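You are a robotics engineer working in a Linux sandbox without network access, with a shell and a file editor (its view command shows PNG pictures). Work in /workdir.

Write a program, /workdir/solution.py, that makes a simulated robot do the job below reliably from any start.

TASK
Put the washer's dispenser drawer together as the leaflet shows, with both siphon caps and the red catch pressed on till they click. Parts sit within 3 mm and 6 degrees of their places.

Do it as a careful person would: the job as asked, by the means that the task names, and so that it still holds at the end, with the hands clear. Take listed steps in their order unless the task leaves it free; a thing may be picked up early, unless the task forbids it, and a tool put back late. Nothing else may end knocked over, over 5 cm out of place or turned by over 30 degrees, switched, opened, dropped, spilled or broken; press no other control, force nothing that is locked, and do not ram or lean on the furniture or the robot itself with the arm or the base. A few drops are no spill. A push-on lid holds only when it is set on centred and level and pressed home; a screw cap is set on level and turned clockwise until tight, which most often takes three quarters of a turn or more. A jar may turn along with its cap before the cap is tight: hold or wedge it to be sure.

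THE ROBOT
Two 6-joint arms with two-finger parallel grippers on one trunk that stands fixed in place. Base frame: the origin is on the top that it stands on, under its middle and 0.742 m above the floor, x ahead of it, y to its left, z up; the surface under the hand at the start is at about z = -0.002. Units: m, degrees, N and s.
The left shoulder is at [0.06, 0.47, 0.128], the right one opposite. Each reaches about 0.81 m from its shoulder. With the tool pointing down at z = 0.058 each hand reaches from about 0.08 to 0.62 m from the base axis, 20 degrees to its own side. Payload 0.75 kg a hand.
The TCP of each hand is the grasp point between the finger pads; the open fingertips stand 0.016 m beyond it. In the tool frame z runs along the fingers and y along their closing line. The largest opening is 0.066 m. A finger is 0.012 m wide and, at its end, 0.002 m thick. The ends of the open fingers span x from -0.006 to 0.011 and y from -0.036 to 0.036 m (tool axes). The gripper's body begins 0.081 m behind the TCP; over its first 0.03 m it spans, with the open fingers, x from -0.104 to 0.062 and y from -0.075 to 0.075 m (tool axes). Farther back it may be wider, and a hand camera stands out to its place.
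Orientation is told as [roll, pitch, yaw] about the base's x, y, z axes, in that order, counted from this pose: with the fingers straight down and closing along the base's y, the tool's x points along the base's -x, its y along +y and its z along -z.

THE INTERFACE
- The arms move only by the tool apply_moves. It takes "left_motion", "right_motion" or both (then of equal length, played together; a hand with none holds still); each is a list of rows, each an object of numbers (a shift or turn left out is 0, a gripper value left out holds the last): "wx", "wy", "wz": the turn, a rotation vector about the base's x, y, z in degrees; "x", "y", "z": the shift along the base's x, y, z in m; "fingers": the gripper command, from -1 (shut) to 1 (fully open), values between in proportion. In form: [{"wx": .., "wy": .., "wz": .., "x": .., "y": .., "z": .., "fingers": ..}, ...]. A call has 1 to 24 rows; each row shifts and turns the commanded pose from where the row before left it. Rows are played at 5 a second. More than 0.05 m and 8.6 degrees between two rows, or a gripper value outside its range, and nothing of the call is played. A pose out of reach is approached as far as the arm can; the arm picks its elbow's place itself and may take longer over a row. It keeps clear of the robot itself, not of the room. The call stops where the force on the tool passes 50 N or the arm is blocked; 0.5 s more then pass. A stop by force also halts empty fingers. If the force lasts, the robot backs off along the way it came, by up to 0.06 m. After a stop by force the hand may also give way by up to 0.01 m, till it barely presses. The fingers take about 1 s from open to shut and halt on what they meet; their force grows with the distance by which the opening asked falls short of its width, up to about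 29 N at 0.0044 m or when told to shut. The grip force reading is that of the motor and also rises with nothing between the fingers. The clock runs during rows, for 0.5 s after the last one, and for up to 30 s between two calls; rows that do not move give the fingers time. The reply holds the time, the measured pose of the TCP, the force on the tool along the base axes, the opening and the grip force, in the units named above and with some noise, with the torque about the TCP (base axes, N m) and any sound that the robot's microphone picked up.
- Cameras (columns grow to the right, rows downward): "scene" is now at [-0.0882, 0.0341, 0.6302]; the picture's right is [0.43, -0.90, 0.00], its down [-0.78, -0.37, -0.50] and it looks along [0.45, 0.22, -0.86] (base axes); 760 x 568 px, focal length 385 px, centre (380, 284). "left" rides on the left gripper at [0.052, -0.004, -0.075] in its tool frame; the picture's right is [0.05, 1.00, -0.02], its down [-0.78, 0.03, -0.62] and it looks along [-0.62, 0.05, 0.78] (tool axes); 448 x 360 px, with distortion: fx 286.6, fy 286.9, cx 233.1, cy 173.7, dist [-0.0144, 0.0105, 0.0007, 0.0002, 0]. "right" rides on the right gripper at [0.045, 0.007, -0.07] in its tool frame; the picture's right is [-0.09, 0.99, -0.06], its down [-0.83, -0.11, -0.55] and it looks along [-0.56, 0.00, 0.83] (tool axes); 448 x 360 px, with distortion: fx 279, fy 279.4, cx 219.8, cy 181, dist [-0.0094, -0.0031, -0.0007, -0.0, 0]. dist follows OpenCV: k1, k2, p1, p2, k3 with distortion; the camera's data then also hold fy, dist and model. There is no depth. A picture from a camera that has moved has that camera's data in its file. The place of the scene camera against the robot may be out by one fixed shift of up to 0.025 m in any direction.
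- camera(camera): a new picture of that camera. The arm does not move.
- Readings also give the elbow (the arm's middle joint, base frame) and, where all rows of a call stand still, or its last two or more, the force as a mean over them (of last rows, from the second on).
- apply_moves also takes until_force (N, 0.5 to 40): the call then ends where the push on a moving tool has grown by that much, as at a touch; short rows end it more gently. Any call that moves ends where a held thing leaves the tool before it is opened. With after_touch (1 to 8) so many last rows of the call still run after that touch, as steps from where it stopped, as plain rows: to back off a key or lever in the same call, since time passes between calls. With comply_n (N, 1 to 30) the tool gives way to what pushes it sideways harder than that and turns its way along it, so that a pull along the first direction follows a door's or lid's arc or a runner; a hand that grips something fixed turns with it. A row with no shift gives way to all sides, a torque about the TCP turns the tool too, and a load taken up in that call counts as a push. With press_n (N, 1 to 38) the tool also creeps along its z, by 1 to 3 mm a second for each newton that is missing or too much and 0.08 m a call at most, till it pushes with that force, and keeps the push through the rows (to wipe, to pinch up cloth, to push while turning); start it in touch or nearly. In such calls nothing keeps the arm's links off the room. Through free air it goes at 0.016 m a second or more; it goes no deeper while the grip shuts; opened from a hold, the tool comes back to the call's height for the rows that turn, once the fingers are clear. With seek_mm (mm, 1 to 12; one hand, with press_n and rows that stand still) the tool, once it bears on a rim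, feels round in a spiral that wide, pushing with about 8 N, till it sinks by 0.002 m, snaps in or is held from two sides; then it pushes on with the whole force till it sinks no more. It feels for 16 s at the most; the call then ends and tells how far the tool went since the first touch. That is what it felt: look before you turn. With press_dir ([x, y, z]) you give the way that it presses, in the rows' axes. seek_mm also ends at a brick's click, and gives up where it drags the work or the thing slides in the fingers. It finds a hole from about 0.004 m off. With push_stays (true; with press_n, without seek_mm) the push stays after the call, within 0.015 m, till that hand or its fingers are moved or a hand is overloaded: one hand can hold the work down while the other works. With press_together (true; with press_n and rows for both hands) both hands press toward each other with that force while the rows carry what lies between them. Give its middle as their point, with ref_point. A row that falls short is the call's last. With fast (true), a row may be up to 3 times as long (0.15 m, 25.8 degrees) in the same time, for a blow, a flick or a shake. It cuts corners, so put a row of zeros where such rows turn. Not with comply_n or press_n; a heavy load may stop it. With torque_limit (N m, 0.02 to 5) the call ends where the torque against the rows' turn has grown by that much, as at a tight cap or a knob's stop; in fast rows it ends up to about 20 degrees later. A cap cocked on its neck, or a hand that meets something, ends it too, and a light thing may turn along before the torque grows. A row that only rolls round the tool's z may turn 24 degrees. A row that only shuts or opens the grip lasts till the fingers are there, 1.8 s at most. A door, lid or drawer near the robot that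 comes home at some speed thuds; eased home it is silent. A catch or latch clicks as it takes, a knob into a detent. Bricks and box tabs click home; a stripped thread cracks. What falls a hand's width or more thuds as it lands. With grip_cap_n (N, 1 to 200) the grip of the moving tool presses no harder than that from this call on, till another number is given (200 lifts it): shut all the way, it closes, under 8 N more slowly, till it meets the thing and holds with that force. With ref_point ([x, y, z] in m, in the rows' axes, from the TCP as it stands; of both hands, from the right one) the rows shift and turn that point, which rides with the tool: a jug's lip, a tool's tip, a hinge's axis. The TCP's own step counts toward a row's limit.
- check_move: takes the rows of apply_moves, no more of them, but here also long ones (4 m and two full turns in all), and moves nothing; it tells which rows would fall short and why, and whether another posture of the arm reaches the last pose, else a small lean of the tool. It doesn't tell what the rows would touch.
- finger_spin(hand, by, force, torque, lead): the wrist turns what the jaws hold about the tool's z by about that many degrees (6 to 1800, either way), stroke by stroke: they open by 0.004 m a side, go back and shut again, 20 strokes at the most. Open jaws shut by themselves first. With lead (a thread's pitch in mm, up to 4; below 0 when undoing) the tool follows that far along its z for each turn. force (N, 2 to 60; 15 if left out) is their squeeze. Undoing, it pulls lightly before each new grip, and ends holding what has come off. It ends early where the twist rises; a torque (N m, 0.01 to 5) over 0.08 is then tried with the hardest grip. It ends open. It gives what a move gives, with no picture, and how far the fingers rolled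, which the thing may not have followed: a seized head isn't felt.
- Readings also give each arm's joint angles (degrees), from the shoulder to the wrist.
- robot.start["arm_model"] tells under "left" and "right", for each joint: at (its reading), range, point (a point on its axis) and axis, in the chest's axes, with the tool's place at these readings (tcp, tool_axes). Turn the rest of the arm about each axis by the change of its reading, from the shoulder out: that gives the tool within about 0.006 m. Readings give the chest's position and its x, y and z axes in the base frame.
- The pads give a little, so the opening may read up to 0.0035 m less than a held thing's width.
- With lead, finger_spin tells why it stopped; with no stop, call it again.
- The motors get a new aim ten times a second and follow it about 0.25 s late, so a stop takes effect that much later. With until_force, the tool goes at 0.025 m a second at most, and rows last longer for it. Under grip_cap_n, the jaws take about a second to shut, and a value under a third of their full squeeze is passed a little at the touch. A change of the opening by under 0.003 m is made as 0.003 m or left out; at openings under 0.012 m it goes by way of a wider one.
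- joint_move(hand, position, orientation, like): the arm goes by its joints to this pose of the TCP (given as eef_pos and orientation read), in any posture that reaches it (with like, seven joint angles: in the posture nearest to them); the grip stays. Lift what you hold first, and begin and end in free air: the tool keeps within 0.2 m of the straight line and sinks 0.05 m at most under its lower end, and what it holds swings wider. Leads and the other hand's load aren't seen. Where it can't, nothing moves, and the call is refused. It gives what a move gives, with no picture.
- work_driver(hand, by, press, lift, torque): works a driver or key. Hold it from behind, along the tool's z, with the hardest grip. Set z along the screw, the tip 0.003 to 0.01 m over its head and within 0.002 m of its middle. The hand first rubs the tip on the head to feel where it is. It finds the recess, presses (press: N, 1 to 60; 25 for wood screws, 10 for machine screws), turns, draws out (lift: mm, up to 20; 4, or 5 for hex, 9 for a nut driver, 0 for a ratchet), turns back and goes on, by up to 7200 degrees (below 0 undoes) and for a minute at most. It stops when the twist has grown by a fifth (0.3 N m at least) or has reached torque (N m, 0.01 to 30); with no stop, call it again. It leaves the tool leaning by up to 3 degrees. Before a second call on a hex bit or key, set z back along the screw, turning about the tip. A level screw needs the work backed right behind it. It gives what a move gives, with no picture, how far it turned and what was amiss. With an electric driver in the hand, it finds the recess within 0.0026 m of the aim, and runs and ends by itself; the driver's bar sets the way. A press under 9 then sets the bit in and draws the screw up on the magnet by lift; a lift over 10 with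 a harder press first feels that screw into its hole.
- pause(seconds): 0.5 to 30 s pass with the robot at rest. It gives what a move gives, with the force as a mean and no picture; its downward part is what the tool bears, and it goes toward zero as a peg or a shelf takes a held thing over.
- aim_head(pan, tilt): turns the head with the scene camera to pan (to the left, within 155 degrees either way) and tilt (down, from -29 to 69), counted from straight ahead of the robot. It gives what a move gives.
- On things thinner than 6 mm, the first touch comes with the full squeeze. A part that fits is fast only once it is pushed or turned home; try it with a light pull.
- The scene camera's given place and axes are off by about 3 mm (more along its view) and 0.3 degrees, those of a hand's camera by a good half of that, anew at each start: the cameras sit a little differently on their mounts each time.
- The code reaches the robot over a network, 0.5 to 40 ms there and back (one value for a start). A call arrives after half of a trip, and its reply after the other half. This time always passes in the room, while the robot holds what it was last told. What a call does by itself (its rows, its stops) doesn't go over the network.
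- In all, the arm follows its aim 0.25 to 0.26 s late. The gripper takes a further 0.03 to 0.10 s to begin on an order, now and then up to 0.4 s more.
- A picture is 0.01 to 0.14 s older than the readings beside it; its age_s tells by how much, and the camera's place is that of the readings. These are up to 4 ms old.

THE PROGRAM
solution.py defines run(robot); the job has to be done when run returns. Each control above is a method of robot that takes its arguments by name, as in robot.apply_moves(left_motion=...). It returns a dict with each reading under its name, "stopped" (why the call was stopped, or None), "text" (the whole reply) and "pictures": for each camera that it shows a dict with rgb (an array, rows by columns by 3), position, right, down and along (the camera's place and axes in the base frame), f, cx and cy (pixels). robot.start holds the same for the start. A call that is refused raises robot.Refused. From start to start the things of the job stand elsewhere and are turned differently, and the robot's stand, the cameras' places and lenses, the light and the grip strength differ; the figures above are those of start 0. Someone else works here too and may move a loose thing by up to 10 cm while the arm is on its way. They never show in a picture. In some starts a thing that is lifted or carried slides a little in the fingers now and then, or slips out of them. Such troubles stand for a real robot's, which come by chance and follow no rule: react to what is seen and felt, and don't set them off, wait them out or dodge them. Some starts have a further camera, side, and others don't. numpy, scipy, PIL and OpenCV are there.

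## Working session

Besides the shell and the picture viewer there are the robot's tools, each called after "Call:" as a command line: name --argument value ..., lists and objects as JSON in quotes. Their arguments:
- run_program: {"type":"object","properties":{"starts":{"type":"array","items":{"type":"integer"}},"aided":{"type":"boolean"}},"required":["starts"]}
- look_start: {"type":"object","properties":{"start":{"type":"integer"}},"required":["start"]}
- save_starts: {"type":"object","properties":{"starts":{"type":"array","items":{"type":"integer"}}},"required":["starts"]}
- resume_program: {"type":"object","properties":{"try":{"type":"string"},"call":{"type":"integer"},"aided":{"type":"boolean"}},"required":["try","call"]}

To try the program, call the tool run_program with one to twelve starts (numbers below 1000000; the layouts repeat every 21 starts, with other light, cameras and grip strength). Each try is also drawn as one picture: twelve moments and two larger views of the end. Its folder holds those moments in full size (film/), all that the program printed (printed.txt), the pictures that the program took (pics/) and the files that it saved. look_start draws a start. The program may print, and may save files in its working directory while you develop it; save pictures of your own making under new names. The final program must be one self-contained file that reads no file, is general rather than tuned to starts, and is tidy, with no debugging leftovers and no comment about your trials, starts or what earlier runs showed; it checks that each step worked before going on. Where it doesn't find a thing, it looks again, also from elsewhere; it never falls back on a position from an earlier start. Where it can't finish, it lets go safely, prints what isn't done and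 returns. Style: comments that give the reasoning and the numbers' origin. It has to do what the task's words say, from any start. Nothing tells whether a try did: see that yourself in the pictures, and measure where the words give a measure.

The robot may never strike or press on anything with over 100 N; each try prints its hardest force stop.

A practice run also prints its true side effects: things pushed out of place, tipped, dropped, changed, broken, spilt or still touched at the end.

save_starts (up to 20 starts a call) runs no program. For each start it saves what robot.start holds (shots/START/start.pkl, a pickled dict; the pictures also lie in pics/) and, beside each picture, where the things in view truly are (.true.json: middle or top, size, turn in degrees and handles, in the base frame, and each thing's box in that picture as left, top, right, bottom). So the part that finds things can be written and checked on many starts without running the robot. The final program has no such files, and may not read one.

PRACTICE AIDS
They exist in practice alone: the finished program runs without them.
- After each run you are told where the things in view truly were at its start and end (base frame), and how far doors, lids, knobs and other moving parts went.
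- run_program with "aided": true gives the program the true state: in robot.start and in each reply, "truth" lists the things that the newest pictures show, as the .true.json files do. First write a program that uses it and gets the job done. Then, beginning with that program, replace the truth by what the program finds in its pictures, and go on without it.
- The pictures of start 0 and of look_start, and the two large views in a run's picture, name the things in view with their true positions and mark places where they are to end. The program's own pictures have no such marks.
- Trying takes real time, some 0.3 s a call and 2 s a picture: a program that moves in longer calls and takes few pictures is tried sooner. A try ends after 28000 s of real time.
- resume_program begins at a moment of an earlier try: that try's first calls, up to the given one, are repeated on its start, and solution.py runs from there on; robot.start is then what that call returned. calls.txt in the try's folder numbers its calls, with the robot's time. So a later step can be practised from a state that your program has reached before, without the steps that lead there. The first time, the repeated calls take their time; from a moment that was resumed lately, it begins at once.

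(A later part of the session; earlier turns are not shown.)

```bash
cd /workdir && cat src/k_task.py
```

```text
# ----------------------------------------------------------------------------------------
# The job
# ----------------------------------------------------------------------------------------

# Points of the table whose pictures together cover what each hand reaches.
SURVEY = {"left": [(0.33, 0.5), (0.36, 0.3), (0.38, 0.1), (0.18, 0.08), (0.1, 0.26)],
          "right": [(0.35, -0.42), (0.3, -0.28), (0.38, -0.08), (0.25, 0.1), (0.12, -0.17)]}
FARTHER = [(0.2, -0.33), (0.05, -0.12), (0.05, 0.14), (0.2, 0.35), (0.2, 0.62), (0.42, -0.4)]


class Job:
    def __init__(self, robot):
        self.world = World(robot)
        self.parked = set()
        self.done = []          # the steps that are finished
        self.sought = set()     # things that a whole search hasn't found
        self.carry = None       # how the part in hand is held, and where it goes
        self.home = None        # where the drawer stood when it was found
        self.snaps = 0          # how many snaps had been heard when the part was picked up
        self.presses = 0        # how often the fingertips have pressed it since
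        self.jammed = False     # whether it needs another grip to go in

    # Moving about

    def clear_for(self, arm):
        for other in self.world.arms:
            if other is not arm:
                self.park(other)

    def go(self, arm, T):
        self.clear_for(arm)
        self.travel(arm, T)

    def park(self, arm):
        if arm not in self.parked:
            self.travel(arm, pose(FINGERS_DOWN, arm.chain.shoulder + [0.22, 0.04 * (arm.hand == "right"), 0.12]))
            self.parked.add(arm)

    def space_for(self, arm):
        world, space = self.world, Space(self.world)
        for other in world.arms:
            if other is not arm and other not in self.parked:
                space.add_arm(other, [world.corners(thing) for thing in world.things if thing.holder is other])
        return space

    def travel(self, arm, T):
        """Rise clear, cross over, and come down on T."""
        self.parked.discard(arm)
        space, points, load = self.space_for(arm), hand_points(arm, arm.width), self.world.held_by(arm)
        if load:
            points = np.vstack([points, apply(load.pose, load.model.shape.points * self.world.scale)])

        def clear_over(U):
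            for _ in range(8):
                higher = shifted(U, 0.015 * UP)
                if space.gap(apply(U, points), 16 * MM) > 22 * MM or arm.strain(arm.joints_for(higher)) == math.inf:
                    break
                U = higher
            return U

        start, end = clear_over(arm.tool()), clear_over(T)
        if arm.joints_for(end) is None:
            raise Trouble("a pose is out of reach")
        if start[2, 3] > arm.tool()[2, 3]:
            arm.move(start)
        path = route(arm, arm.joints_for(end), space, points, 0.025 if load else 0.035)
        try:
            arm.follow(path)
        except Trouble as trouble:
            if "left the tool" not in str(trouble):  # something unseen is there
                arm.barred += [arm.q, path[-1], arm.joints_for(T)]
            raise
        if end is not T:
            arm.move(T)

    # Finding things

    def view_of(self, target, distance, tilts=(20, 10, 0, -10), arms=None, dislike=lambda way: 0):
        """Take a picture of a point. `dislike` is a cost on the direction that it is seen from."""
        world, space = self.world, Space(self.world)
        options = [(cost + dislike(-(arm.tool(q) @ arm.mount())[:3, 2]) + (arm in self.parked)
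                    + 3 * bool(world.held_by(arm)), arm, q)
                   for arm in arms or world.arms for cost, q in viewpoints(arm, space, target, distance, tilts)]
        for _, arm, q in sorted(options, key=lambda option: option[0])[:6]:
            self.clear_for(arm)
            if arm.reaches(arm.tool(q)):
                self.go(arm, arm.tool(q))
                if arm.width < 0.06 and not world.held_by(arm):
                    arm.fingers(OPEN)
                return world.look(arm)
        return None

    def post_onlooker(self, holder):
        """Bring the other hand's camera to where it sees a held part along the line between the
        pads, about which it may have swivelled; if it can, from across the drawer."""
        arm = next(other for other in self.world.arms if other is not holder)
        space, options = self.space_for(arm), []
        target = self.world.middle(self.world.held_by(holder)) - 0.03 * UP
        abreast, across = np.cross(holder.tool()[:3, 1], UP), unit(self.world.middle(self.world["drawer"]) - target)
        room = Space(self.world)
        for distance in (0.26, 0.32, 0.38, 0.45):
            for cost, q in viewpoints(arm, space, target, distance, (-20, -10, -30, -40)):
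                way = -(arm.tool(q) @ arm.mount())[:3, 2]
                if room.gap(target + np.outer(np.linspace(0.1, distance, 20), way), 30 * MM) > 0.04:
                    options.append((cost + 25 * distance + 16 * (way @ abreast) ** 2 - 2 * way @ across, q))
        for _, q in sorted(options, key=lambda option: option[0])[:6]:
            if arm.reaches(arm.tool(q)):
                self.travel(arm, arm.tool(q))
                arm.fingers(OPEN)
                return arm
        return None

    def survey(self):
        world, views = self.world, []
        for arm in world.arms:
            for place in SURVEY[arm.hand]:
                view = self.view_of(np.r_[place, 0], 0.38, arms=[arm])
                if view and not any(earlier.arm is arm for earlier in views):
                    for width in (0.02, 0.04, OPEN):
                        arm.fingers(width)
                        world.find_fingers(arm, world.picture(arm), arm.width)
                views += [view] * bool(view)
        for thing in world.things:
            self.identify(thing, views)
        world.bare[:] = False
        for view in views:
            world.note_bare(view)
        return True

    def identify(self, thing, views):
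        """Look for a thing in these pictures: at its seat, on its stand, or on the table."""
        world = self.world
        for step in STEPS:
            if step.name == thing.name and thing.handled and world[step.ground].pose is not None:
                seats = [pose(None, step.seat * world.scale + rise * MM * UP) for rise in (0, 5)]
                world.find_on(thing, world[step.ground], seats, spread_of((1.5, 1.5, 3), 3), views)
        if thing.pose is None and thing.model is GATE and world["block"].pose is not None:
            # It stands in the block's slot or on the ledge beside that.
            places = [pose(None, np.array([x, y, 5]) * MM * world.scale)
                      for x in (-10, 0, 10) for y in (-17, 0, 17)]
            world.find_on(thing, world["block"], places, spread_of((4, 4, 0.5), 3), views)
        if thing.pose is None:
            world.find(thing, views)
        if thing.pose is None and thing.model is FASCIA and thing.handled and thing in self.sought:
            world.find_fallen(thing, views[-1])

    def locate(self, thing):
        """Make sure of a thing's place and of which way round it is; search if it isn't there."""
        if thing.pose is not None and (thing.checked or self.inspect(thing)):
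            return True
        places = [np.r_[place, 0] for place in FARTHER + SURVEY["left"] + SURVEY["right"]]
        if thing.last_seen is not None:
            near = np.r_[thing.last_seen[:2, 3], 0]
            places = [near] + sorted(places, key=lambda place: np.linalg.norm(place - near))
        # A second search looks from nearer and lower down.
        distance, tilts = (0.27, (0, 15, -10, 30)) if thing in self.sought else (0.33, (20, 35, 5, -10))
        for place in places:
            view = self.view_of(place, distance, tilts)
            if view:
                self.world.note_bare(view)
                self.identify(thing, [view])
                if thing.pose is not None and self.inspect(thing):
                    return True
        return False

    def take_stock(self, step):
        """Know where everything is, since the rest has to be steered round as well."""
        world = self.world
        for thing in world.things:
            if thing.holder and thing.holder.width < 0.3 * self.carry.grip.width:
                world.lose(thing)
            fitted = next((other for other in self.done if other.name == thing.name), None)
            needed = thing.name in ("drawer", step.name)
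            if fitted and thing.pose is None:
                world.put(thing, self.seat_of(fitted), spread_of(1, 1), on=world[fitted.ground])
            if fitted or thing.holder or thing in self.sought and not needed:
                continue
            if needed or thing.doubted or thing.pose is None:
                thing.checked &= not thing.doubted
                if self.locate(thing):
                    thing.doubted = False
                    self.sought.discard(thing)
                elif thing in self.sought:
                    raise Impossible("the %s can't be found" % thing.name)
                else:
                    self.sought.add(thing)
                    raise Trouble("the %s hasn't been found yet" % thing.name)
        if self.home is None or not DRAWER.alike(self.home, world["drawer"].pose, 0.05, 30 * DEG):
            self.home = world["drawer"].pose

    def inspect(self, thing):
        """Close pictures from different sides, till they agree with the estimate and tell its ends."""
        world, shape, ways = self.world, thing.model.shape, []
        distance = 0.12 + 0.6 * np.linalg.norm(shape.high - shape.low)
        for _ in range(4):
            in_doubt = thing.model.two_ended and thing.on is None and thing.lead < 1
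            # The catch's ends differ in their faces, the fascia's sides likewise.
            telling = thing.pose[:3, 2 if thing.model is CATCH else 1] * in_doubt

            def dislike(way):
                return sum(4 * max(way @ other, 0) ** 4 for other in ways) - 6 * min(abs(way @ telling), 0.7)

            view = self.view_of(world.middle(thing), distance, (15, 0, 30, -15), dislike=dislike)
            if view is None or thing.pose is None:
                break
            ways.append(-view.camera()[:3, 2])
            thing.checked |= thing in view.fits and view.fits[thing].support > 0.65
            if thing.checked and (thing.lead >= 1 or not in_doubt):
                break
        if not thing.checked:
            world.lose(thing)
        return thing.checked

    @staticmethod
    def confirm(thing, view):
        """If this picture takes in the thing's place, it has to show the thing there."""
        if thing in view.missed:
            thing.doubted = True
            raise Trouble("the %s isn't where it was" % thing.name)

    # Handling them

    def seat_of(self, step):
        return self.world[step.ground].pose @ pose(None, step.seat * self.world.scale)

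    def at_seat(self, step, mm, degrees):
        thing = self.world[step.name]
        return thing.on is self.world[step.ground] \
            and thing.model.alike(thing.pose, self.seat_of(step), mm * MM, degrees * DEG)

    def snapped(self):
        return sum(arm.snaps for arm in self.world.arms) > self.snaps

    def choose(self, step):
        """The next carry whose ends the robot agrees to reach."""
        world, thing, seat = self.world, self.world[step.name], self.seat_of(step)
        planner = Planner(world, step)
        for _ in range(10):
            if thing.holder:
                carry = planner.plan(seat, self.carry.grip.as_held(thing.pose), not self.jammed) \
                    or planner.plan(seat, self.carry.grip) or planner.plan_set_down(self.carry.grip)
            else:
                carry = planner.plan(seat)
            if carry is None:
                break
            ends = [] if carry.goal is None else [carry.goal if carry.is_stop else seat @ carry.goal]
            ends += [] if thing.holder else [thing.pose @ carry.twin]
            self.clear_for(carry.arm)
            if all(carry.arm.reaches(T @ carry.grip.tool(world.scale)) for T in ends):
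                return carry
        for other in world.placed():  # what seems to be in the way may have been moved
            other.doubted |= np.linalg.norm(world.middle(other) - world.middle(thing)) < 0.15
        raise Trouble("no grip takes the %s to its place" % step.name)

    def grasp(self, thing, carry):
        """Close the jaws on a thing, looking at it twice on the way in."""
        world, arm, planned = self.world, carry.arm, thing.pose
        opening = carry.grip.opening(world.scale, PICK_SPARE)

        def aim(back):
            if not thing.model.alike(thing.pose, planned, 12 * MM, 12 * DEG):
                raise Trouble("the %s lies otherwise than planned" % thing.name)
            return thing.pose @ carry.twin @ carry.grip.tool(world.scale, back)

        self.go(arm, aim(0.045))
        arm.fingers(opening)
        self.confirm(thing, world.look(arm))
        arm.move(aim(0.025))
        self.confirm(thing, world.look(arm))
        for back in (0.016, 0.008, 0.003, 0):
            arm.move(aim(back), free=back > 0)
        if isinstance(carry.grip, Scoop):
            arm.move(next(raising(world, carry.grip, thing.pose))[1], 0.005, free=False)
        arm.fingers(0)
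        width = carry.grip.width * world.scale
        if not max(width - 4.5 * MM, 0.3 * width) < arm.width < width + 2.5 * MM:
            arm.fingers(opening)
            arm.move(aim(0.04), free=False)
            thing.doubted, thing.lead = True, 0
            raise Trouble("the grip on the %s missed" % thing.name)

    def pick(self, thing, carry):
        world, arm = self.world, carry.arm
        self.grasp(thing, carry)
        # The jaws centre the part and square it to themselves; the other errors stay.
        wanted, pinched = inverse(carry.grip.tool(world.scale)), pose(None, carry.grip.point * world.scale)
        off = difference(inverse(arm.tool()) @ thing.pose @ carry.twin @ pinched, wanted @ pinched)
        held = nudged(pose(None, PAD), off * [1, 0, 1, 0, 1, 0]) @ shifted(wanted, -PAD)
        about = lever(held[:3, 3] - PAD)
        world.put(thing, held, about @ spread_of((1.2, 0.7, 1.2), (1.5, 2.5, 1.5)) @ about.T, holder=arm)
        thing.handled, self.jammed = True, False
        self.snaps, self.presses = sum(each.snaps for each in world.arms), 0
        arm.move(shifted(arm.tool(), 0.035 * UP), 0.008, free=False)
        world.look(arm)

    def release(self, carry, way=UP):
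        arm = carry.arm
        arm.push(arm.tool(), 0)  # a tool that still pushed would lunge when it lets go
        arm.fingers(carry.grip.opening(self.world.scale, DROP_SPARE))
        arm.move(shifted(arm.tool(), 0.03 * way), 0.008, free=False)
        self.world.look(arm)

    def slide_drawer(self, carry):
        world, drawer, arm = self.world, self.world["drawer"], carry.arm
        self.grasp(drawer, carry)
        before = arm.tool()
        try:
            arm.move(carry.goal @ inverse(drawer.pose) @ before, 0.004, free=False)
        finally:
            for thing in world.load_of(drawer):
                thing.pose = arm.tool() @ inverse(before) @ thing.pose
            world.loosen(drawer, spread_of(3, (1, 1, 3)))
            drawer.checked = False
            self.release(carry)

    def stand_up(self, thing, carry):
        world, arm = self.world, carry.arm
        self.grasp(thing, carry)
        parts, tools = zip(*raising(world, carry.grip, thing.pose))
        world.put(thing, inverse(tools[0]) @ parts[0], spread_of((2, 0.7, 2), 2), holder=arm)
        self.jammed = True  # by so little of its edge, it isn't to be taken to its seat
        # Its foot would catch on the table, so it is turned 15 mm above that.
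        for T in tools:
            arm.move(shifted(T, 0.015 * UP), 0.006, free=False)
        self.set_down(thing, carry._replace(goal=parts[-1]))

    def set_down(self, thing, carry):
        world = self.world
        descent = Descent(world, thing, lambda: carry.goal, 0)
        self.go(carry.arm, descent.aim(0.025))
        world.look(carry.arm)
        carry.arm.move(descent.aim(6 * MM))
        if not descent.sink():
            world.bare &= np.linalg.norm(MAP_XY - world.middle(thing)[:2], axis=2) > 0.03
            raise Trouble("something is in the way under the %s" % thing.name)
        world.put(thing, carry.arm.tool() @ thing.pose, spread_of((3, 3, 1), (1.5, 1.5, 4)))
        # Straight up, a finger between the fascia's guides would hook the bridge.
        self.release(carry, -carry.arm.tool()[:3, 2] if thing.model is FASCIA else UP)

    def insert(self, step, carry):
        world, thing, arm, drawer = self.world, self.world[step.name], carry.arm, self.world["drawer"]
        descent = Descent(world, thing, lambda: self.seat_of(step) @ carry.goal, step.mouth * world.scale)
        self.go(arm, descent.aim(descent.mouth + 0.025))
        if step.watched:
            descent.onlooker = self.post_onlooker(arm)
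        # Where the pictures err by more than the play, a millimetre to one side finds the way in.
        for offset in [(0, 0)] * 3 + [(0, 0.8), (0, -0.8), (1, 0), (-1, 0), (0, 1.6), (0, -1.6)]:
            descent.offset = np.r_[offset, 0] * MM + step.sidles
            self.confirm(drawer, descent.look())
            if np.linalg.norm(difference(inverse(thing.pose), carry.grip.tool(world.scale))[3:]) > 15 * DEG:
                raise Trouble("the %s has swivelled in the fingers" % step.name)
            arm.move(descent.aim(descent.mouth + 0.011))
            self.confirm(drawer, descent.look())
            descent.centre(step.play)
            if step.sidles.any():
                arrived = descent.feel_in(-2 * step.sidles) and descent.sink(guided=True)
            else:
                arrived = descent.sink() or self.snapped()
            world.loosen(drawer, spread_of((1, 1, 0), (0, 0, 0.5)))
            if arrived:
                break
            arm.move(shifted(arm.tool(), (descent.mouth + 0.02 - descent.miss()[2]) * UP), 0.008, free=False)
        else:
            self.jammed = True
            raise Trouble("the %s doesn't go in" % step.name)
        if step.clicks and not self.snapped():
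            bear_down(arm, 15)  # with more, the part would slide between the pads
        world.put(thing, arm.tool() @ thing.pose, spread_of((1.5, 1.5, 2.5), 2), on=world[step.ground])
        self.release(carry)

    def press(self, step):
        """Push a part home with the shut fingertips."""
        world, thing = self.world, self.world[step.name]
        planner, options = Planner(world, step), []

        def aim(rotation, tip, rise):
            top = apply(thing.pose, [0, 0, thing.model.shape.high[2] * world.scale])
            return pose(rotation, top + rise * UP - rotation @ tip)

        for arm, yaw, (lean, cost) in itertools.product(world.arms, range(0, 360, 15), FROM_ABOVE):
            way = turn_z(yaw * DEG) @ FINGERS_DOWN @ turn_y(lean * DEG), np.array([4.5 - 5 * np.sign(lean), 0, 16.5]) * MM
            cost += planner.cost(arm, [aim(*way, 0), aim(*way, 0.025)], 0) + 2 * (arm in self.parked)
            if cost < math.inf:
                options.append((cost + 0.3 * np.abs(arm.joints_for(aim(*way, 0)) - arm.q).max(), arm, way))
        self.presses += 1
        if not options:
            raise Trouble("no hand gets at the %s" % step.name)
        _, arm, way = min(options, key=lambda option: option[0])
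        self.go(arm, aim(*way, 0.025))
        self.confirm(world["drawer"], world.look(arm))
        arm.fingers(0)
        for rise in (12, 7, 3, 0):
            arm.move(aim(*way, rise * MM), free=rise > 0)
        bear_down(arm, 40)  # push fits take up to 28 N, and friction hides some
        arm.move(aim(*way, 0.025), free=False)
        arm.fingers(0.05)
        world.loosen(thing, spread_of((0.5, 0.5, 3), 1))
        world.look(arm)

    def advance(self, step):
        """Do the next thing that this step needs. True once there is nothing left to do."""
        world, thing = self.world, self.world[step.name]
        if step.clicks and thing.on is world[step.ground] and self.snapped():
            return True
        self.take_stock(step)
        if self.at_seat(step, 4.5, 10) and (not step.clicks or self.presses >= 2):
            return True
        if step.clicks and self.at_seat(step, 9, 12) and self.presses < 2:
            self.press(step)
            return False
        slide = None if thing.holder else plan_slide(world, step, self.seat_of(step), self.home)
        if slide:
            self.slide_drawer(slide)
            return False
        self.carry = self.choose(step)
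        if self.carry.goal is None:
            self.stand_up(thing, self.carry)
            return False
        if not thing.holder:
            self.pick(thing, self.carry)
        if self.carry.is_stop:
            self.set_down(thing, self.carry)
        else:
            self.insert(step, self.carry)
        return False

    def finish(self):
        """Put down whatever is still in a hand, and take both hands away."""
        for step in STEPS:
            thing = self.world[step.name]
            if thing.holder and thing.holder.width > 0.3 * self.carry.grip.width:
                carry = Planner(self.world, step).plan_set_down(self.carry.grip)
                if carry:
                    self.set_down(thing, carry)
        for arm in self.world.arms:
            self.park(arm)
        return True


def persist(action, tries):
    """Repeat an action until it reports that it is finished."""
    for _ in range(tries):
        try:
            if action():
                return
        except Trouble as trouble:
            print("Trying again:", trouble)
    raise Impossible("%d tries weren't enough" % tries)


def run(robot):
    job = Job(robot)
    try:
        persist(job.survey, 3)
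        for step in STEPS:
            persist(functools.partial(job.advance, step), 16)
            job.done.append(step)
    except Impossible as reason:
        print("Not fitted (%s): %s" % (reason, ", ".join(step.name for step in STEPS if step not in job.done)))
    try:
        persist(job.finish, 3)
    except Impossible:
        print("The hands couldn't be taken clear.")
```

```bash
cd /workdir && cat src/g_world.py
```

```text
# ----------------------------------------------------------------------------------------
# What is known about the room: one Kalman filter over the arms' errors and all the things
# ----------------------------------------------------------------------------------------

class Thing:
    """`pose` is None until it is found, and in the tool's frame while it has a `holder`."""

    def __init__(self, name, model, slot):
        self.name, self.model, self.slot = name, model, slot
        self.pose = self.holder = self.on = self.last_seen = None
        self.checked = self.doubted = self.handled = False
        self.lead = 0.0  # how much better the pictures fit it this way round than the other

    def in_room(self):
        return self.holder.tool() @ self.pose if self.holder else self.pose


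class World:
    """The state is 18 errors of each arm, the parts' common scale, the table's height, and a
    shift and a turn of each thing. Every fitted outline corrects all of them, so the arms get
    calibrated on the very parts that they handle."""

    SCALE, TABLE = 36, 37
    # Joint offsets (degrees), base (mm, degrees) and camera (mm, degrees) before any picture.
    ARM_DOUBT = np.r_[np.array([0.8, 0.7, 0.7, 2.2, 2.2, 2.2]) * DEG, [5 * MM] * 3, [0.6 * DEG] * 3,
                      np.array([2.5, 1.5, 3.0]) * MM, [0.3 * DEG] * 3]

    def __init__(self, robot):
        self.robot = robot
        self.arms = [Arm(robot, "left"), Arm(robot, "right")]
        kinds = [("drawer", DRAWER), ("fascia", FASCIA), ("softener insert", SOFTENER_INSERT),
                 ("bleach insert", BLEACH_INSERT), ("block", BLOCK), ("gate", GATE),
                 ("softener cap", SOFTENER_CAP), ("bleach cap", BLEACH_CAP), ("catch", CATCH)]
        self.things = [Thing(name, model, slice(38 + 6 * i, 44 + 6 * i))
                       for i, (name, model) in enumerate(kinds)]
        self.scale, self.table = 1.0, 0.0
        self.bare = np.ones(MAP_SIZE[::-1], bool)  # where nothing unknown stands
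        self.used = np.zeros(MAP_SIZE[::-1], np.uint8)  # where a known thing has stood
        self.cov = np.diag(np.r_[self.ARM_DOUBT, self.ARM_DOUBT, 0.05, 8 * MM, np.zeros(6 * len(kinds))] ** 2)

    def __getitem__(self, name):
        return next(thing for thing in self.things if thing.name == name)

    def put(self, thing, T, spread, on=None, holder=None):
        """Start a thing's estimate afresh: on the table, on another thing or in a hand."""
        thing.pose, thing.on, thing.holder = T, on, holder
        follows = np.zeros((6, len(self.cov)))
        if on is not None:
            follows[:, on.slot] = lever(T[:3, 3] - on.pose[:3, 3])
            follows[:3, self.SCALE] = (T[:3, 3] - on.pose[:3, 3]) / self.scale
        elif holder is None:
            follows[2, [self.TABLE, self.SCALE]] = 1, (T[2, 3] - self.table) / self.scale
        shared = follows @ self.cov
        self.cov[thing.slot], self.cov[:, thing.slot] = shared, shared.T
        self.cov[thing.slot, thing.slot] = shared @ follows.T + spread

    def loosen(self, thing, spread):
        """Allow for a thing having moved, together with whatever sits on it."""
        follows = np.zeros((len(self.cov), 6))
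        for other in self.load_of(thing):
            follows[other.slot] = lever(other.pose[:3, 3] - thing.pose[:3, 3])
        self.cov += follows @ spread @ follows.T

    def load_of(self, thing):
        return [thing] + [rider for other in self.placed() if other.on is thing for rider in self.load_of(other)]

    def lose(self, thing):
        for other in self.load_of(thing):
            if other.pose is not None:
                other.last_seen = other.in_room()
            other.pose = other.holder = other.on = None
            other.checked = other.doubted = False

    def held_by(self, arm):
        return next((thing for thing in self.things if thing.holder is arm), None)

    def middle(self, thing):
        return apply(thing.in_room(), thing.model.shape.middle * self.scale)

    def drift(self, arm, q, point):
        """How an arm's errors shift and turn a point that rides on its tool."""
        first, H = 18 * self.arms.index(arm), np.zeros((6, len(self.cov)))
        joints = twice(arm.base()[:3, :3]) @ arm.chain.jacobian(q + arm.errors[:6])
        H[:, first:first + 6] = lever(point - arm.tool(q)[:3, 3]) @ joints
        H[:, first + 6:first + 12] = lever(point - arm.chain.shoulder)
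        return H

    def sight(self, view, T, holder):
        """A pose in the camera's frame, and how that changes with the arms' errors."""
        arm, camera, carried = view.arm, view.camera(), 0
        if holder:
            q = view.q if holder is arm else holder.q
            T = holder.tool(q) @ T
            carried = self.drift(holder, q, T[:3, 3])
        H, first = carried - self.drift(arm, view.q, T[:3, 3]), 18 * self.arms.index(arm) + 12
        H[:, first:first + 6] = -lever(T[:3, 3] - camera[:3, 3]) @ twice(arm.tool(view.q)[:3, :3])
        return inverse(camera) @ T, twice(camera[:3, :3].T) @ H

    def expect(self, view, thing):
        """Where a picture should show a thing, that pose's Jacobian, and one picture's noise."""
        guess, H = self.sight(view, thing.pose, thing.holder)
        H[:, thing.slot] = twice(guess[:3, :3] @ thing.pose[:3, :3].T)
        H[:3, self.SCALE] = -guess[:3, 3] / self.scale
        # Edges show some tenths of a millimetre off, which falsifies small things' distance.
        shape = thing.model.shape
        error = 0.7 * MM / np.linalg.norm(shape.high - shape.low)
        ray = np.r_[guess[:3, 3], 0, 0, 0] * error
        noise = np.outer(ray, ray) + spread_of(0.15, 0.5 * error / DEG)
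        if thing.holder is not view.arm:
            # What the 18 errors leave unexplained of an arm's pose.
            noise += lever(guess[:3, 3]) @ spread_of(0.3, 0.1) @ lever(guess[:3, 3]).T
        return guess, H, noise

    def correct(self, fit, guess, H, noise):
        shared = self.cov @ H.T
        gain = shared @ np.linalg.inv(np.eye(6) + fit.information @ (H @ shared + noise))
        step = gain @ (fit.pull + fit.information @ difference(fit.pose, guess))
        self.cov -= gain @ fit.information @ shared.T
        self.cov = (self.cov + self.cov.T) / 2
        for i, arm in enumerate(self.arms):
            arm.errors = arm.errors + step[18 * i:18 * i + 18]
        self.scale, self.table = self.scale + step[self.SCALE], self.table + step[self.TABLE]
        for thing in self.things:
            if thing.pose is not None:
                thing.pose = nudged(thing.pose, step[thing.slot])

    def find_fingers(self, arm, data, width):
        """The fingertips' place in the picture shows where the camera really sits."""
        view, tips = View(arm, data, width), fingertip_model(width)
        guess, H = self.sight(view, np.eye(4), arm)
        noise = spread_of(0.4, 1.0)
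        fit = search_fit(Picture(data), tips, 1.0, guess, H @ self.cov @ H.T + noise)
        if fit.support > 0.6 and fit.surprise < 25:
            self.correct(fit, guess, H, noise)

    def placed(self):
        return [thing for thing in self.things if thing.pose is not None and thing.holder is None]

    def corners(self, thing):
        return apply(thing.in_room(), thing.model.shape.corners * self.scale)

    def in_front(self, view, thing, guess):
        """The things that may hide some of this one, with their poses in the camera's frame."""
        def cone(model, T):
            middle = apply(T, model.shape.middle * self.scale)
            radius = 0.6 * np.linalg.norm(model.shape.high - model.shape.low)
            return unit(middle), math.asin(min(1, radius / np.linalg.norm(middle)))

        way, angle = cone(thing.model, guess)
        result = []
        for other in self.things:
            if other is not thing and other.pose is not None:
                T = inverse(view.camera()) @ other.in_room()
                other_way, other_angle = cone(other.model, T)
                if way @ other_way > math.cos(angle + other_angle):
                    # A held part's edges also vanish in front of a thing of its own colour.
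                    blends = thing.holder is view.arm and other.model.colour == thing.model.colour
                    result.append((other.model, T, 4 if blends else 1))
        return result

    def fit(self, view, thing, looser=np.zeros((6, 6)), search=True):
        guess, H, noise = self.expect(view, thing)
        spread = H @ self.cov @ H.T + noise + H[:, thing.slot] @ looser @ H[:, thing.slot].T
        fit = (search_fit if search else Fit)(view.picture, thing.model, self.scale, guess, spread,
                                              self.in_front(view, thing, guess))
        fit.good = fit.support > 0.5 and fit.evidence > 25 and fit.surprise < 25
        return fit

    def refit(self, view, thing, fit):
        """A clearly better fit, if the thing has shifted on its ground or between the pads."""
        before = thing.pose
        if thing.holder:
            # It can slide down and pivot about the line between the pads.
            down, about = -thing.holder.tool()[2, :3], lever(before[:3, 3] - PAD)
            play = about @ spread_of((2.5, 0.3, 2.5), (1, 5, 1)) @ about.T
            starts = [(0.003 * slide + 0.002 * abs(pivot),
                       pose(turn_y(pivot * DEG), PAD + slide * MM * down) @ shifted(before, -PAD))
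                      for slide in (0, 4, 8) for pivot in (0, -10, 10, -20, 20, -32, 32)]
        else:
            level = thing.on is None and not (thing.model is FASCIA and before[2, 2] < 0.9)
            play = spread_of((4, 4, 0.7), (0.7, 0.7, 6)) if level else spread_of(3, 4)
            starts = [(0, before)]
        best = (fit.support + 0.08 if fit.good else 0.6, before, fit)
        for handicap, thing.pose in starts:
            trial = self.fit(view, thing, play, search=not handicap)
            if trial.good and trial.support - handicap > best[0]:
                best = (trial.support - handicap, thing.pose, trial)
        thing.pose = best[1]
        if best[2] is not fit:
            self.loosen(thing, play)
        return best[2]

    def track(self, view, thing):
        """Use what a picture shows of a known thing."""
        guess = self.expect(view, thing)[0]
        expected = Outline(view.picture, thing.model, self.scale, guess, self.in_front(view, thing, guess))
        if expected.weight.sum() < 40:
            return
        fit = self.fit(view, thing)
        if expected.share > 0.25 and not (fit.good and fit.support > 0.85):
            fit = self.refit(view, thing, fit)
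        if fit.good:
            self.correct(fit, *self.expect(view, thing))
            view.fits[thing] = fit
            if thing.model.two_ended and thing.on is None and thing.holder is None and thing.lead < 3:
                self.weigh_ends(view, thing)
        elif expected.share > 0.3 and not thing.holder:
            view.missed.add(thing)
            thing.doubted |= view.within(expected, "table") > 0.4

    def lies_flat(self, fascia):
        return abs(fascia.pose[2, 1]) > 0.99 and self.middle(fascia)[2] < self.table + 0.018

    def weigh_ends(self, view, thing):
        """Compare a thing with itself turned end for end, or a fallen fascia also with itself
        turned over, and turn it if that fits better."""
        T, model, floor = thing.pose, thing.model, self.table
        turned = [T[:3, :3] @ turn_y(math.pi) if model is CATCH else REVERSED @ T[:3, :3]]
        if model is FASCIA and self.lies_flat(thing):
            over = turn_z(heading(T[:3, 0])) @ model.rests[2 if T[2, 1] < 0 else 1]
            turned += [over, REVERSED @ over]
        elif model is FASCIA and T[2, 2] < 0.9:
            turned = [T[:3, :3] @ turn(math.pi * axis) for axis in np.eye(3)]
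            floor = self.corners(thing)[:, 2].min()
        rivals = [model.resting(rotation, self.middle(thing), floor, self.scale) for rotation in turned]
        looser = spread_of((4, 4, 0), (0, 0, 2))
        if model is CATCH:
            fit, rival = view.fits[thing], rivals[0]
            ours, theirs = (self.slot_shows(view, fit.pose @ inverse(T) @ U) for U in (T, rival))
            thing.lead += (ours - theirs) * ramp(fit.share, 0.75, 0.9)
        else:
            trials = []
            for thing.pose in rivals + [T]:
                fit = self.fit(view, thing, looser)
                stripe = self.stripe_shows(view, fit.pose) if model is FASCIA else 0
                trials.append((4 * fit.support + stripe, fit.share, thing.pose))
            ours, share, _ = trials.pop()
            theirs, their_share, rival = max(trials, key=lambda trial: trial[0])
            thing.lead += (ours - theirs) * ramp(min(share, their_share), 0.4, 0.8)
        if thing.lead < -0.2:
            thing.lead *= -1
            self.put(thing, rival, looser + spread_of(0.3, 0.3))
            fit = self.fit(view, thing)
            if fit.good:
                self.correct(fit, *self.expect(view, thing))

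    def stripe_shows(self, view, T):
        """Positive if the fascia, at T in the camera's frame, shows the blue stripe across its
        face, negative if it should but doesn't."""
        face = np.array([[(x, -8.4, z) for x in range(-60, 61, 4)] for z in (34, 39, 40.2, 41.4, 46)])
        uv = view.picture.project(apply(T, face * MM * self.scale))
        uv = uv[:, view.picture.shows(uv).all(0)]
        if uv.shape[1] < 8:
            return 0.0
        blueness = np.median(np.log(pixels_at(np.float32(view.picture.rgb), uv) + 5) @ [-1, 0, 1], axis=1)
        contrast = blueness[1:4].max() - blueness[::4].mean()  # 0.1 to 0.3 on the stripe
        return ramp(T[:3, 1] @ unit(T[:3, 3]), 0.25, 0.6) * np.clip(contrast / 0.04 - 1, -1, 1)

    def slot_shows(self, view, T):
        """Positive if the catch, at T in the camera's frame, shows a slot in its foot, else negative.

        Across a slot the brightness dips; the grooves of the other end run that way and make no dip.
        """
        facing = T[:3, 2] @ unit(T[:3, 3])
        face = np.array([[(x, y, 0) for x in range(-5, 6)] for y in range(-7, 8)]) * MM * self.scale
        uv = view.picture.project(apply(T, face))
        if facing < 0.25 or not view.picture.shows(uv).all():
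            return 0.0
        profile = np.log(pixels_at(np.float32(view.picture.rgb[..., 0]), uv).mean(1) + 5)
        banks = np.minimum(np.maximum.accumulate(profile), np.maximum.accumulate(profile[::-1])[::-1])
        pixels = np.linalg.norm(uv[0, 5] - uv[-1, 5])
        dip = (banks - profile).max() / (0.005 * pixels)  # blur makes it shallower from afar
        return 1.5 * ramp(pixels, 6, 20) * ramp(facing, 0.3, 0.7) * min(dip - 1, 1)

    def find(self, thing, views):
        """Look for a thing on the table in these pictures."""
        model, best = thing.model, (1.35, None, None, None)
        self.lose(thing)
        known = [self.corners(other) for other in self.placed()]
        for rank, rest in enumerate(model.rests):
            # A hollow part's plain sides fit its outline as well as its open top does, so the
            # way that it stands best gets a head start.
            handicap = 0.2 * bool(rank)
            for view in views if best[0] < 1.85 - handicap else ():
                taken = sum(map(view.covered, known), np.zeros_like(view.picture.hidden))
                taken = cv2.dilate(taken, np.ones((7, 7))) > 0
                for score, T in view.guesses(model, rest, self.scale, self.table, taken):
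                    if score + 1.05 - handicap > best[0]:
                        self.put(thing, T, spread_of((6, 6, 0.3), (0.3, 0.3, 10)))
                        fit = self.fit(view, thing, search=False)
                        merit = score + fit.support + 0.1 * math.log2(0.01 + fit.evidence / 100) - handicap
                        if fit.good and merit > best[0] and view.within(fit.outline, "table") < 0.3:
                            best = (merit, view, T, fit)
        _, first, T, fit = best
        thing.pose, thing.lead = None, 0.0
        if first is not None:
            self.put(thing, T, spread_of((50, 50, 0.3), (0.3, 0.3, 30)))
            self.correct(fit, *self.expect(first, thing))
            for view in sorted(views, key=lambda v: (v.arm is not first.arm, np.abs(v.q - first.q).sum())):
                self.track(view, thing)

    def find_fallen(self, thing, view):
        """A flat part may lean on something or lie on the drawer. Try random poses round the
        one that it fell from, and round the patches of its colour."""
        model, drawer, chance = thing.model, self["drawer"], np.random.default_rng(0)
        centre, starts, best = model.shape.middle * self.scale, [thing.last_seen] * 4, (0.68,)
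        taken, uncovered = view.covered(self.corners(drawer)) > 0, self.fit(view, drawer).evidence
        for rest in model.rests[1:]:
            starts += [T for _, T in view.guesses(model, rest, self.scale, self.table, taken)[:2]]
        for start in starts * 100:
            rotation = turn_z(heading(start[:3, 0]) + chance.normal(0, 10 * DEG)) \
                @ turn_y(chance.normal(0, 8 * DEG)) @ turn_x(chance.uniform(-120, 120) * DEG)
            place = apply(start, centre) + chance.normal(0, 0.02, 3)
            T = model.resting(rotation, place, self.table + max(chance.uniform(-0.06, 0.06), 0), self.scale)
            about = lever(-rotation @ centre)
            spread = about @ spread_of((20, 20, 10), 10) @ about.T
            self.put(thing, T, spread)
            fit = self.fit(view, thing)
            if fit.good and fit.share > 0.7 and fit.support > best[0] and view.within(fit.outline, model.colour) > 0.7:
                # The drawer's own edges can pass for it, so those that it would hide count against it.
                thing.pose = view.camera() @ fit.pose
                merit = fit.support * (1 - 0.5 * max(uncovered - self.fit(view, drawer).evidence, 0) / fit.evidence)
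                if merit > best[0] and self.corners(thing)[:, 2].min() > self.table - 8 * MM:
                    best = (merit, thing.pose, spread, fit)
        thing.pose = None
        if best[1:]:
            self.put(thing, best[1], best[2])
            self.correct(best[3], *self.expect(view, thing))

    def find_on(self, thing, ground, places, spread, views):
        """Look for a thing at some likely poses on another one."""
        best = (0, None)
        for T in places:
            self.put(thing, ground.pose @ T, spread, on=ground)
            fits = [self.fit(view, thing, search=False) for view in views]
            merit = sum(fit.evidence * (fit.support - 0.5) for fit, view in zip(fits, views)
                        if fit.good and view.within(fit.outline, thing.model.colour) > 0.3)
            best = max(best, (merit, T), key=lambda option: option[0])
        thing.pose = None
        if best[0] > 10:
            self.put(thing, ground.pose @ best[1], spread, on=ground)
            for view in views:
                self.track(view, thing)

    def note_bare(self, view):
        self.bare |= view.from_above(view.colours["table"], self.table) > 0.5

    def unknown_heights(self):
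        """Where no table was seen, something as tall as the leaflet (0.27 m) may stand. Beside the
        parts it is taken to lean back as that does; farther off it is given a wider berth."""
        def depth(mask):
            return cv2.distanceTransform(np.uint8(mask), cv2.DIST_L2, 5) * CELL

        for thing in self.placed():
            cv2.fillConvexPoly(self.used, cv2.convexHull(cells_of(self.corners(thing))), 1)
        away = depth(self.used == 0)
        known = self.bare | (away < 12 * MM) | (MAP_XY[..., 0] < 0.2)  # nearer than that stands the robot
        unknown = cv2.morphologyEx(np.uint8(~known), cv2.MORPH_OPEN, np.ones((15, 15)))
        _, patches, boxes, _ = cv2.connectedComponentsWithStats(unknown)
        large = boxes[:, cv2.CC_STAT_AREA] * CELL ** 2 > 0.06 ** 2
        unknown = ndimage.binary_fill_holes((unknown > 0) & large[patches])
        return np.clip(2.5 * (depth(unknown) - depth(~unknown) + np.clip(away - 0.17, 0, 0.09)), 0, 0.27)

    def picture(self, arm):
        return self.robot.camera(camera=arm.hand)["pictures"][arm.hand]

    def look(self, arm, without=None):
        view = View(arm, self.picture(arm), arm.width)
        for other in self.arms:
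            for solid in hand_solids(other.width) if other is not arm else ():
                corners = apply(inverse(view.camera()) @ other.tool(), solid)
                if corners[:, 2].min() > 0.03:
                    view.picture.hide(corners, 3)
        # Let the joint offsets drift a little, so that they fit best where the arm now works.
        joints = np.arange(6) + 18 * self.arms.index(arm)
        self.cov[joints, joints] += (0.02 * DEG) ** 2
        for thing in sorted(self.things, key=lambda thing: thing.holder is not arm):
            if thing.holder and thing is not without:
                # Only the other hand's camera can tell a small pivot from a slide.
                down, about = np.r_[thing.holder.tool()[2, :3] * 1.2 * MM, 0, 0, 0], lever(thing.pose[:3, 3] - PAD)
                slack = spread_of(0.1, 0.15) if thing.holder is arm else spread_of((1, 0.2, 1), (0.3, 2, 0.3))
                self.loosen(thing, np.outer(down, down) + about @ slack @ about.T)
            if thing.pose is not None and thing is not without:
                self.track(view, thing)
        return view
```

```bash
cd /workdir && cat src/f_view.py; cat tmp/snap.py tmp/lg.sh tmp/show.py tmp/fs.py; grep -n "PICK\|TROUBLE\|STEP" runs/022_start20/log.txt | cut -c1-150 | tail -40
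```

```text
# ----------------------------------------------------------------------------------------
# Colours, and first guesses from them
# ----------------------------------------------------------------------------------------

CELL = 2 * MM
MAP_CORNER, MAP_SIZE = np.array([-0.16, -0.72]), np.array([440, 760])  # all that the hands reach
MAP_XY = np.stack(np.meshgrid(*map(np.arange, MAP_SIZE)), -1) * CELL + MAP_CORNER


def cells_of(points):
    return ((points[..., :2] - MAP_CORNER) / CELL).round().astype(np.int32)


def ramp(value, low, high):
    return np.clip((value - low) / (high - low), 0, 1)


class View:
    """A picture with the joint readings that it was taken at."""

    def __init__(self, arm, data, width):
        self.arm, self.picture = arm, Picture(data)
        q = arm.chain.joints(self.picture.told @ inverse(arm.bracket))
        self.q = arm.q if q is None else q
        for solid in finger_solids(width):
            self.picture.hide(apply(inverse(arm.mount()), solid), 4)
        self.fits, self.missed = {}, set()

    def camera(self):
        return self.arm.tool(self.q) @ self.arm.mount()

    def colours(self):
        """How far each pixel is of each colour, from 0 to 1.

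        Light and camera tint the whole picture, so hues are taken relative to the green
        table's: the commonest one, with a strong preference for the greener.
        """
        logs = np.log(cv2.GaussianBlur(self.picture.rgb.astype(np.float32), (0, 0), 1.0) + 8)
        hue = logs[..., ::2] - logs[..., 1:2]
        lit = (self.picture.hidden == 0) & (logs[..., 1] > 4)
        bins = np.linspace(-0.9, 0.3, 61)
        counts = np.histogram2d(*hue[lit][::5].T, (bins, bins))[0]
        votes = ndimage.gaussian_filter(counts, 1.0) * np.exp(-7 * np.add.outer(bins[1:], bins[1:]))
        votes *= np.abs(np.subtract.outer(bins[1:], bins[1:])) < 0.36
        mode = bins[list(np.unravel_index(votes.argmax(), votes.shape))] + 0.01
        table = lit & (np.abs(hue - mode).max(2) < 0.05)
        if not table.any():
            table = ~table
        red, blue = np.moveaxis(hue - np.median(hue[table], axis=0), 2, 0)
        light = logs[..., 1] - np.median(logs[table, 1])
        result = {"blue": ramp(blue - 0.6 * red, 0.2, 0.4), "orange": ramp(red - 0.6 * blue, 0.35, 0.65),
                  "wood": ramp(red - 0.6 * blue, 0.2, 0.4)}
        plain = 1 - np.maximum(result["blue"], result["wood"])
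        pale = red + 0.7 * blue
        result["white"] = plain * ramp(pale + 0.15 * light, 0.08, 0.2) * ramp(light, -0.6, -0.3)
        result["grey"] = plain * ramp(pale, 0.1, 0.22) * ramp(light, 0.55, 0.3)
        result["table"] = ramp(np.abs(blue - red), 0.26, 0.14) * ramp(pale + 0.15 * light.clip(0), 0.2, 0.1)
        return result

    def from_above(self, image, height):
        """An image of this view laid on the map, as if all that it shows were at that height."""
        coarse = MAP_XY[4::8, 4::8] - CELL / 2
        points = apply(inverse(self.camera()), np.dstack([coarse, np.full(coarse.shape[:2], height)]))
        uv = cv2.resize(self.picture.project(points).astype(np.float32), tuple(MAP_SIZE))
        return pixels_at(np.float32(image * (self.picture.hidden == 0)), uv)

    def covered(self, corners):
        mask = np.zeros_like(self.picture.hidden)
        uv = self.picture.project(apply(inverse(self.camera()), corners))
        return cv2.fillConvexPoly(mask, cv2.convexHull(uv.round().astype(np.int32)), 1)

    def within(self, outline, colour):
        """The share of this colour just inside an outline."""
        inside = (outline.uv - 2.5 * outline.normal)[outline.rim]
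        return pixels_at(self.colours[colour], inside[None]).mean() if len(inside) else 0.0

    def guesses(self, model, rest, scale, floor, taken):
        """Up to six distinct (score, pose) of a part resting that way, best first.

        A silhouette scores 1 if it is filled with the part's colour and ringed by the table's.
        """
        eye, corners = self.camera()[:3, 3], model.shape.corners * scale
        size = np.linalg.norm(np.ptp(corners, axis=0))
        height, half = floor + np.ptp(corners @ rest[2]) / 2, int(0.8 * size / CELL) + 6
        paint = self.from_above(self.colours[model.colour] * ~taken, height)
        signed = np.pad(paint - self.from_above(self.colours["table"], height), half)
        patches = cv2.morphologyEx(np.uint8(paint > 0.5), cv2.MORPH_CLOSE, np.ones((5, 5)))
        _, _, boxes, middles = cv2.connectedComponentsWithStats(patches)
        found, distinct = [], []
        for (x, y, wide, high, area), middle in zip(boxes[1:], middles[1:] * CELL + MAP_CORNER):
            if area * CELL ** 2 < 0.06 * size ** 2:
                continue
            for yaw in range(0, 360, 10 if size > 0.1 else 15):
                rotation = turn_z(yaw * DEG) @ rest
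                rays = apply(model.resting(rotation, middle, floor, scale), corners) - eye
                shadow = eye + rays * (height - eye[2]) / np.minimum(rays[:, 2:], -MM)
                inner = np.zeros((2 * half + 1,) * 2, np.float32)
                cells = np.int32((shadow[:, :2] - middle) / CELL + half + 0.5)
                cv2.fillConvexPoly(inner, cv2.convexHull(cells), 1)
                ring = cv2.dilate(inner, np.ones((9, 9))) - inner
                match = cv2.matchTemplate(signed[y:y + high + 2 * half, x:x + wide + 2 * half],
                                          inner / (inner.sum() + 1) - ring / (ring.sum() + 1), cv2.TM_CCORR)
                _, score, _, at = cv2.minMaxLoc(match / 2)
                found.append((score, model.resting(rotation, MAP_XY[y + at[1], x + at[0]], floor, scale)))
        for score, T in sorted(found, key=lambda guess: -guess[0]):
            if score > 0.3 and len(distinct) < 6 \
                    and not any(model.alike(T, U, 0.015, 25 * DEG) for _, U in distinct):
                distinct.append((score, T))
        return distinct
from lib import *
from types import SimpleNamespace as NS
class Run:
    def __init__(s,r):
        s.name=r;s.d='/workdir/runs/%03d_start%s'%(int(r.split('_')[0]),r.split('_')[1]);s.start,s.rec,s.snap=pickle.load(open(s.d+'/rec.pkl','rb'))
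    def world(s,c):
        w=World(NS(start=s.start));S=s.snap[c];A={a.hand:a for a in w.arms}
        for a,(e,q,wd) in zip(w.arms,S['arms']): a.errors,a.q,a.width=e.copy(),q,wd
        w.scale,w.table,w.cov=S['scale'],S['table'],S['cov'].copy()
        for t,(p,h,o,l) in zip(w.things,S['things']): t.pose,t.holder,t.on,t.lead=p,h and A[h],o and w[o],l
        return w
    def data(s,c): e=s.rec[c-1];return dict(e[2],rgb=cv2.imdecode(e[2]['rgb'],1))
    def view(s,w,c):
        S=s.snap[c];i=int(S['hand']=='right');a=w.arms[i];a.q,a.width=S['arms'][i][1:];return View(a,s.data(c),a.width)
    def truth(s,c): return {t['name']:t for t in s.rec[c-1][3] or []}
def over(w,v,z=2,box=None,only=None,gamma=1):
    im=cv2.resize((255*(v.picture.rgb[:,:,::-1]/255)**gamma).astype('u1'),None,fx=z,fy=z,interpolation=cv2.INTER_CUBIC);U=[]
    for th in w.things:
        if th.pose is None: continue
        G=w.expect(v,th)[0];o=Outline(v.picture,th.model,w.scale,G,w.in_front(v,th,G))
        if th.name==box: U=o.uv
        if only and th.name not in only: continue
        for q,r,l in zip(o.uv,o.rim,o.lit): cv2.circle(im,tuple((((q+.5)*z-.5)*16).round().astype(int).tolist()),18,(255,0,255) if r else (0,0,255) if l else (0,255,255),-1,cv2.LINE_AA,4)
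    if len(U): a=np.maximum(U.min(0)-15,0)*z;b=(U.max(0)+15)*z;im=im[int(a[1]):int(b[1]),int(a[0]):int(b[0])]
    return im
def show(ims,cols,labels=None,scale=1):
    if os.path.exists('/workdir/tmp/a.png'): os.remove('/workdir/tmp/a.png')
    mont(ims,'/workdir/tmp/a.png',cols,scale,True,labels)
#!/bin/bash
# lg.sh run_start from_call to_call
d=$(printf "/workdir/runs/%03d_start%s" ${1%_*} ${1#*_}); [ "$1" = dry ] && d=/tmp/dry
awk -v a=$2 -v b=$3 '{n=substr($1,2)+0} n>=a && n<=b' $d/log.txt | sed 's/ hand([^F]*F/ F/; s/ [0-9]*s\]  */] /; s/-0\.0/0/g; s/ w [0-9.]*$//' | cut -c1-${4:-150}
import sys,os
sys.path.insert(0,'/workdir/tmp')
from mont import mont
# usage: show.py cols scale run:call,call run:call
fs=[];labs=[]
for a in sys.argv[3:]:
    r,c=a.split(':');d=r if r[0]=='/' else 'runs/%03d_start%s'%(int(r.split('_')[0]),r.split('_')[1])
    for k in c.split(','): fs.append('%s/v%03d.jpg'%(d,int(k)));labs.append(r[-8:]+':'+k)
if os.path.exists('tmp/a.png'): os.remove('tmp/a.png')
mont(fs,'tmp/a.png',int(sys.argv[1]),float(sys.argv[2]),True,labs)
from snap import *
for r in sys.argv[1:]:
    r,lo,hi=(r+':0:9999').split(':')[:3]
    R=Run(r);print(r);C=sorted(k for k in R.snap if k!='chk');L=open(R.d+'/log.txt').read().split('\n')
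    for i,l in enumerate(L):
        m=re.search(r'\[(\d+) .*(PICK fascia.*|TROUBLE.*|DROP.*)',l)
        if not m or not int(lo)<=int(m[1])<=(int(hi) or 9999): continue
        if 'PICK' not in l: print('   ',m[1],m[2][:50]);continue
        c=next(k for k in C if k>int(m[1]));w=R.world(c);th=w['fascia'];t=R.truth(c).get('fascia panel')
        ws=[x.split(' w ')[1] for x in L[i+1:i+16] if ' F (' in x]
        if t and th.pose is not None: print(m[1],m[2].split()[2][0],'ew',m[2].split()[-1],'w',min(map(float,ws)),'err',np.round((w.middle(th)-t['centre'])/MM),'up',th.pose[2,:3].round(2),'h%.0f'%(heading(th.pose[:3,0])/DEG),'lead %.1f'%th.lead,'true',t['centre'],t['yaw'],t['tilt'])
229:[242 346s] STEP bleach insert (-0.7 -0.6 0.6)(0.2 -0.2 -0.3)
230:[242 346s] STEP softener insert 
233:[245 351s] PICK softener insert left lean 0 at (455.9 159.6 15.3) lead 0.0 s 1.073 table -9.4 expect w 56.3
284:[295 410s] STEP softener insert (-0.6 -0.8 0.8)(-0.3 -0.1 -0.1)
285:[295 410s] STEP bleach cap 
288:[298 416s] PICK bleach cap left lean 45 at (413.7 91.8 2.2) lead 5.4 s 1.073 table -9.3 expect w 24.7
293:[303 429s] TROUBLE the bleach cap isn't where it was
294:[303 429s] STEP bleach cap 
297:[308 438s] PICK bleach cap left lean 45 at (413.6 91.7 2.1) lead 5.4 s 1.073 table -9.4 expect w 24.7
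302:[313 449s] TROUBLE the bleach cap isn't where it was
303:[313 449s] STEP bleach cap 
306:[318 458s] PICK bleach cap left lean 45 at (413.6 91.6 2.1) lead 5.4 s 1.073 table -9.4 expect w 24.7
311:[323 469s] TROUBLE the bleach cap isn't where it was
312:[323 469s] STEP bleach cap 
315:[328 478s] PICK bleach cap left lean 45 at (413.5 91.6 2.1) lead 5.4 s 1.073 table -9.5 expect w 24.7
320:[333 488s] TROUBLE the bleach cap isn't where it was
321:[333 488s] STEP bleach cap 
324:[338 498s] PICK bleach cap left lean 45 at (413.5 91.5 2.1) lead 5.4 s 1.073 table -9.5 expect w 24.7
329:[343 508s] TROUBLE the bleach cap isn't where it was
330:[343 508s] STEP bleach cap 
333:[348 518s] PICK bleach cap left lean 45 at (413.5 91.5 2.1) lead 5.4 s 1.074 table -9.5 expect w 24.7
338:[353 528s] TROUBLE the bleach cap isn't where it was
339:[353 528s] STEP bleach cap 
342:[358 538s] PICK bleach cap left lean 45 at (413.5 91.5 2.0) lead 5.4 s 1.074 table -9.6 expect w 24.7
347:[363 548s] TROUBLE the bleach cap isn't where it was
348:[363 548s] STEP bleach cap 
351:[368 557s] PICK bleach cap left lean 45 at (413.5 91.4 2.0) lead 5.4 s 1.074 table -9.6 expect w 24.7
356:[373 568s] TROUBLE the bleach cap isn't where it was
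357:[373 568s] STEP bleach cap 
360:[378 577s] PICK bleach cap left lean 45 at (413.5 91.4 2.0) lead 5.4 s 1.074 table -9.6 expect w 24.7
365:[383 588s] TROUBLE the bleach cap isn't where it was
366:[383 588s] STEP bleach cap 
369:[388 597s] PICK bleach cap left lean 45 at (413.5 91.4 2.0) lead 5.4 s 1.074 table -9.6 expect w 24.7
374:[393 607s] TROUBLE the bleach cap isn't where it was
375:[393 607s] STEP bleach cap 
378:[398 617s] PICK bleach cap left lean 45 at (413.5 91.4 2.0) lead 5.4 s 1.074 table -9.7 expect w 24.7
383:[403 627s] TROUBLE the bleach cap isn't where it was
384:[403 627s] STEP bleach cap 
387:[408 637s] PICK bleach cap left lean 45 at (413.5 91.4 2.0) lead 5.4 s 1.074 table -9.7 expect w 24.7
392:[413 647s] TROUBLE the bleach cap isn't where it was
```

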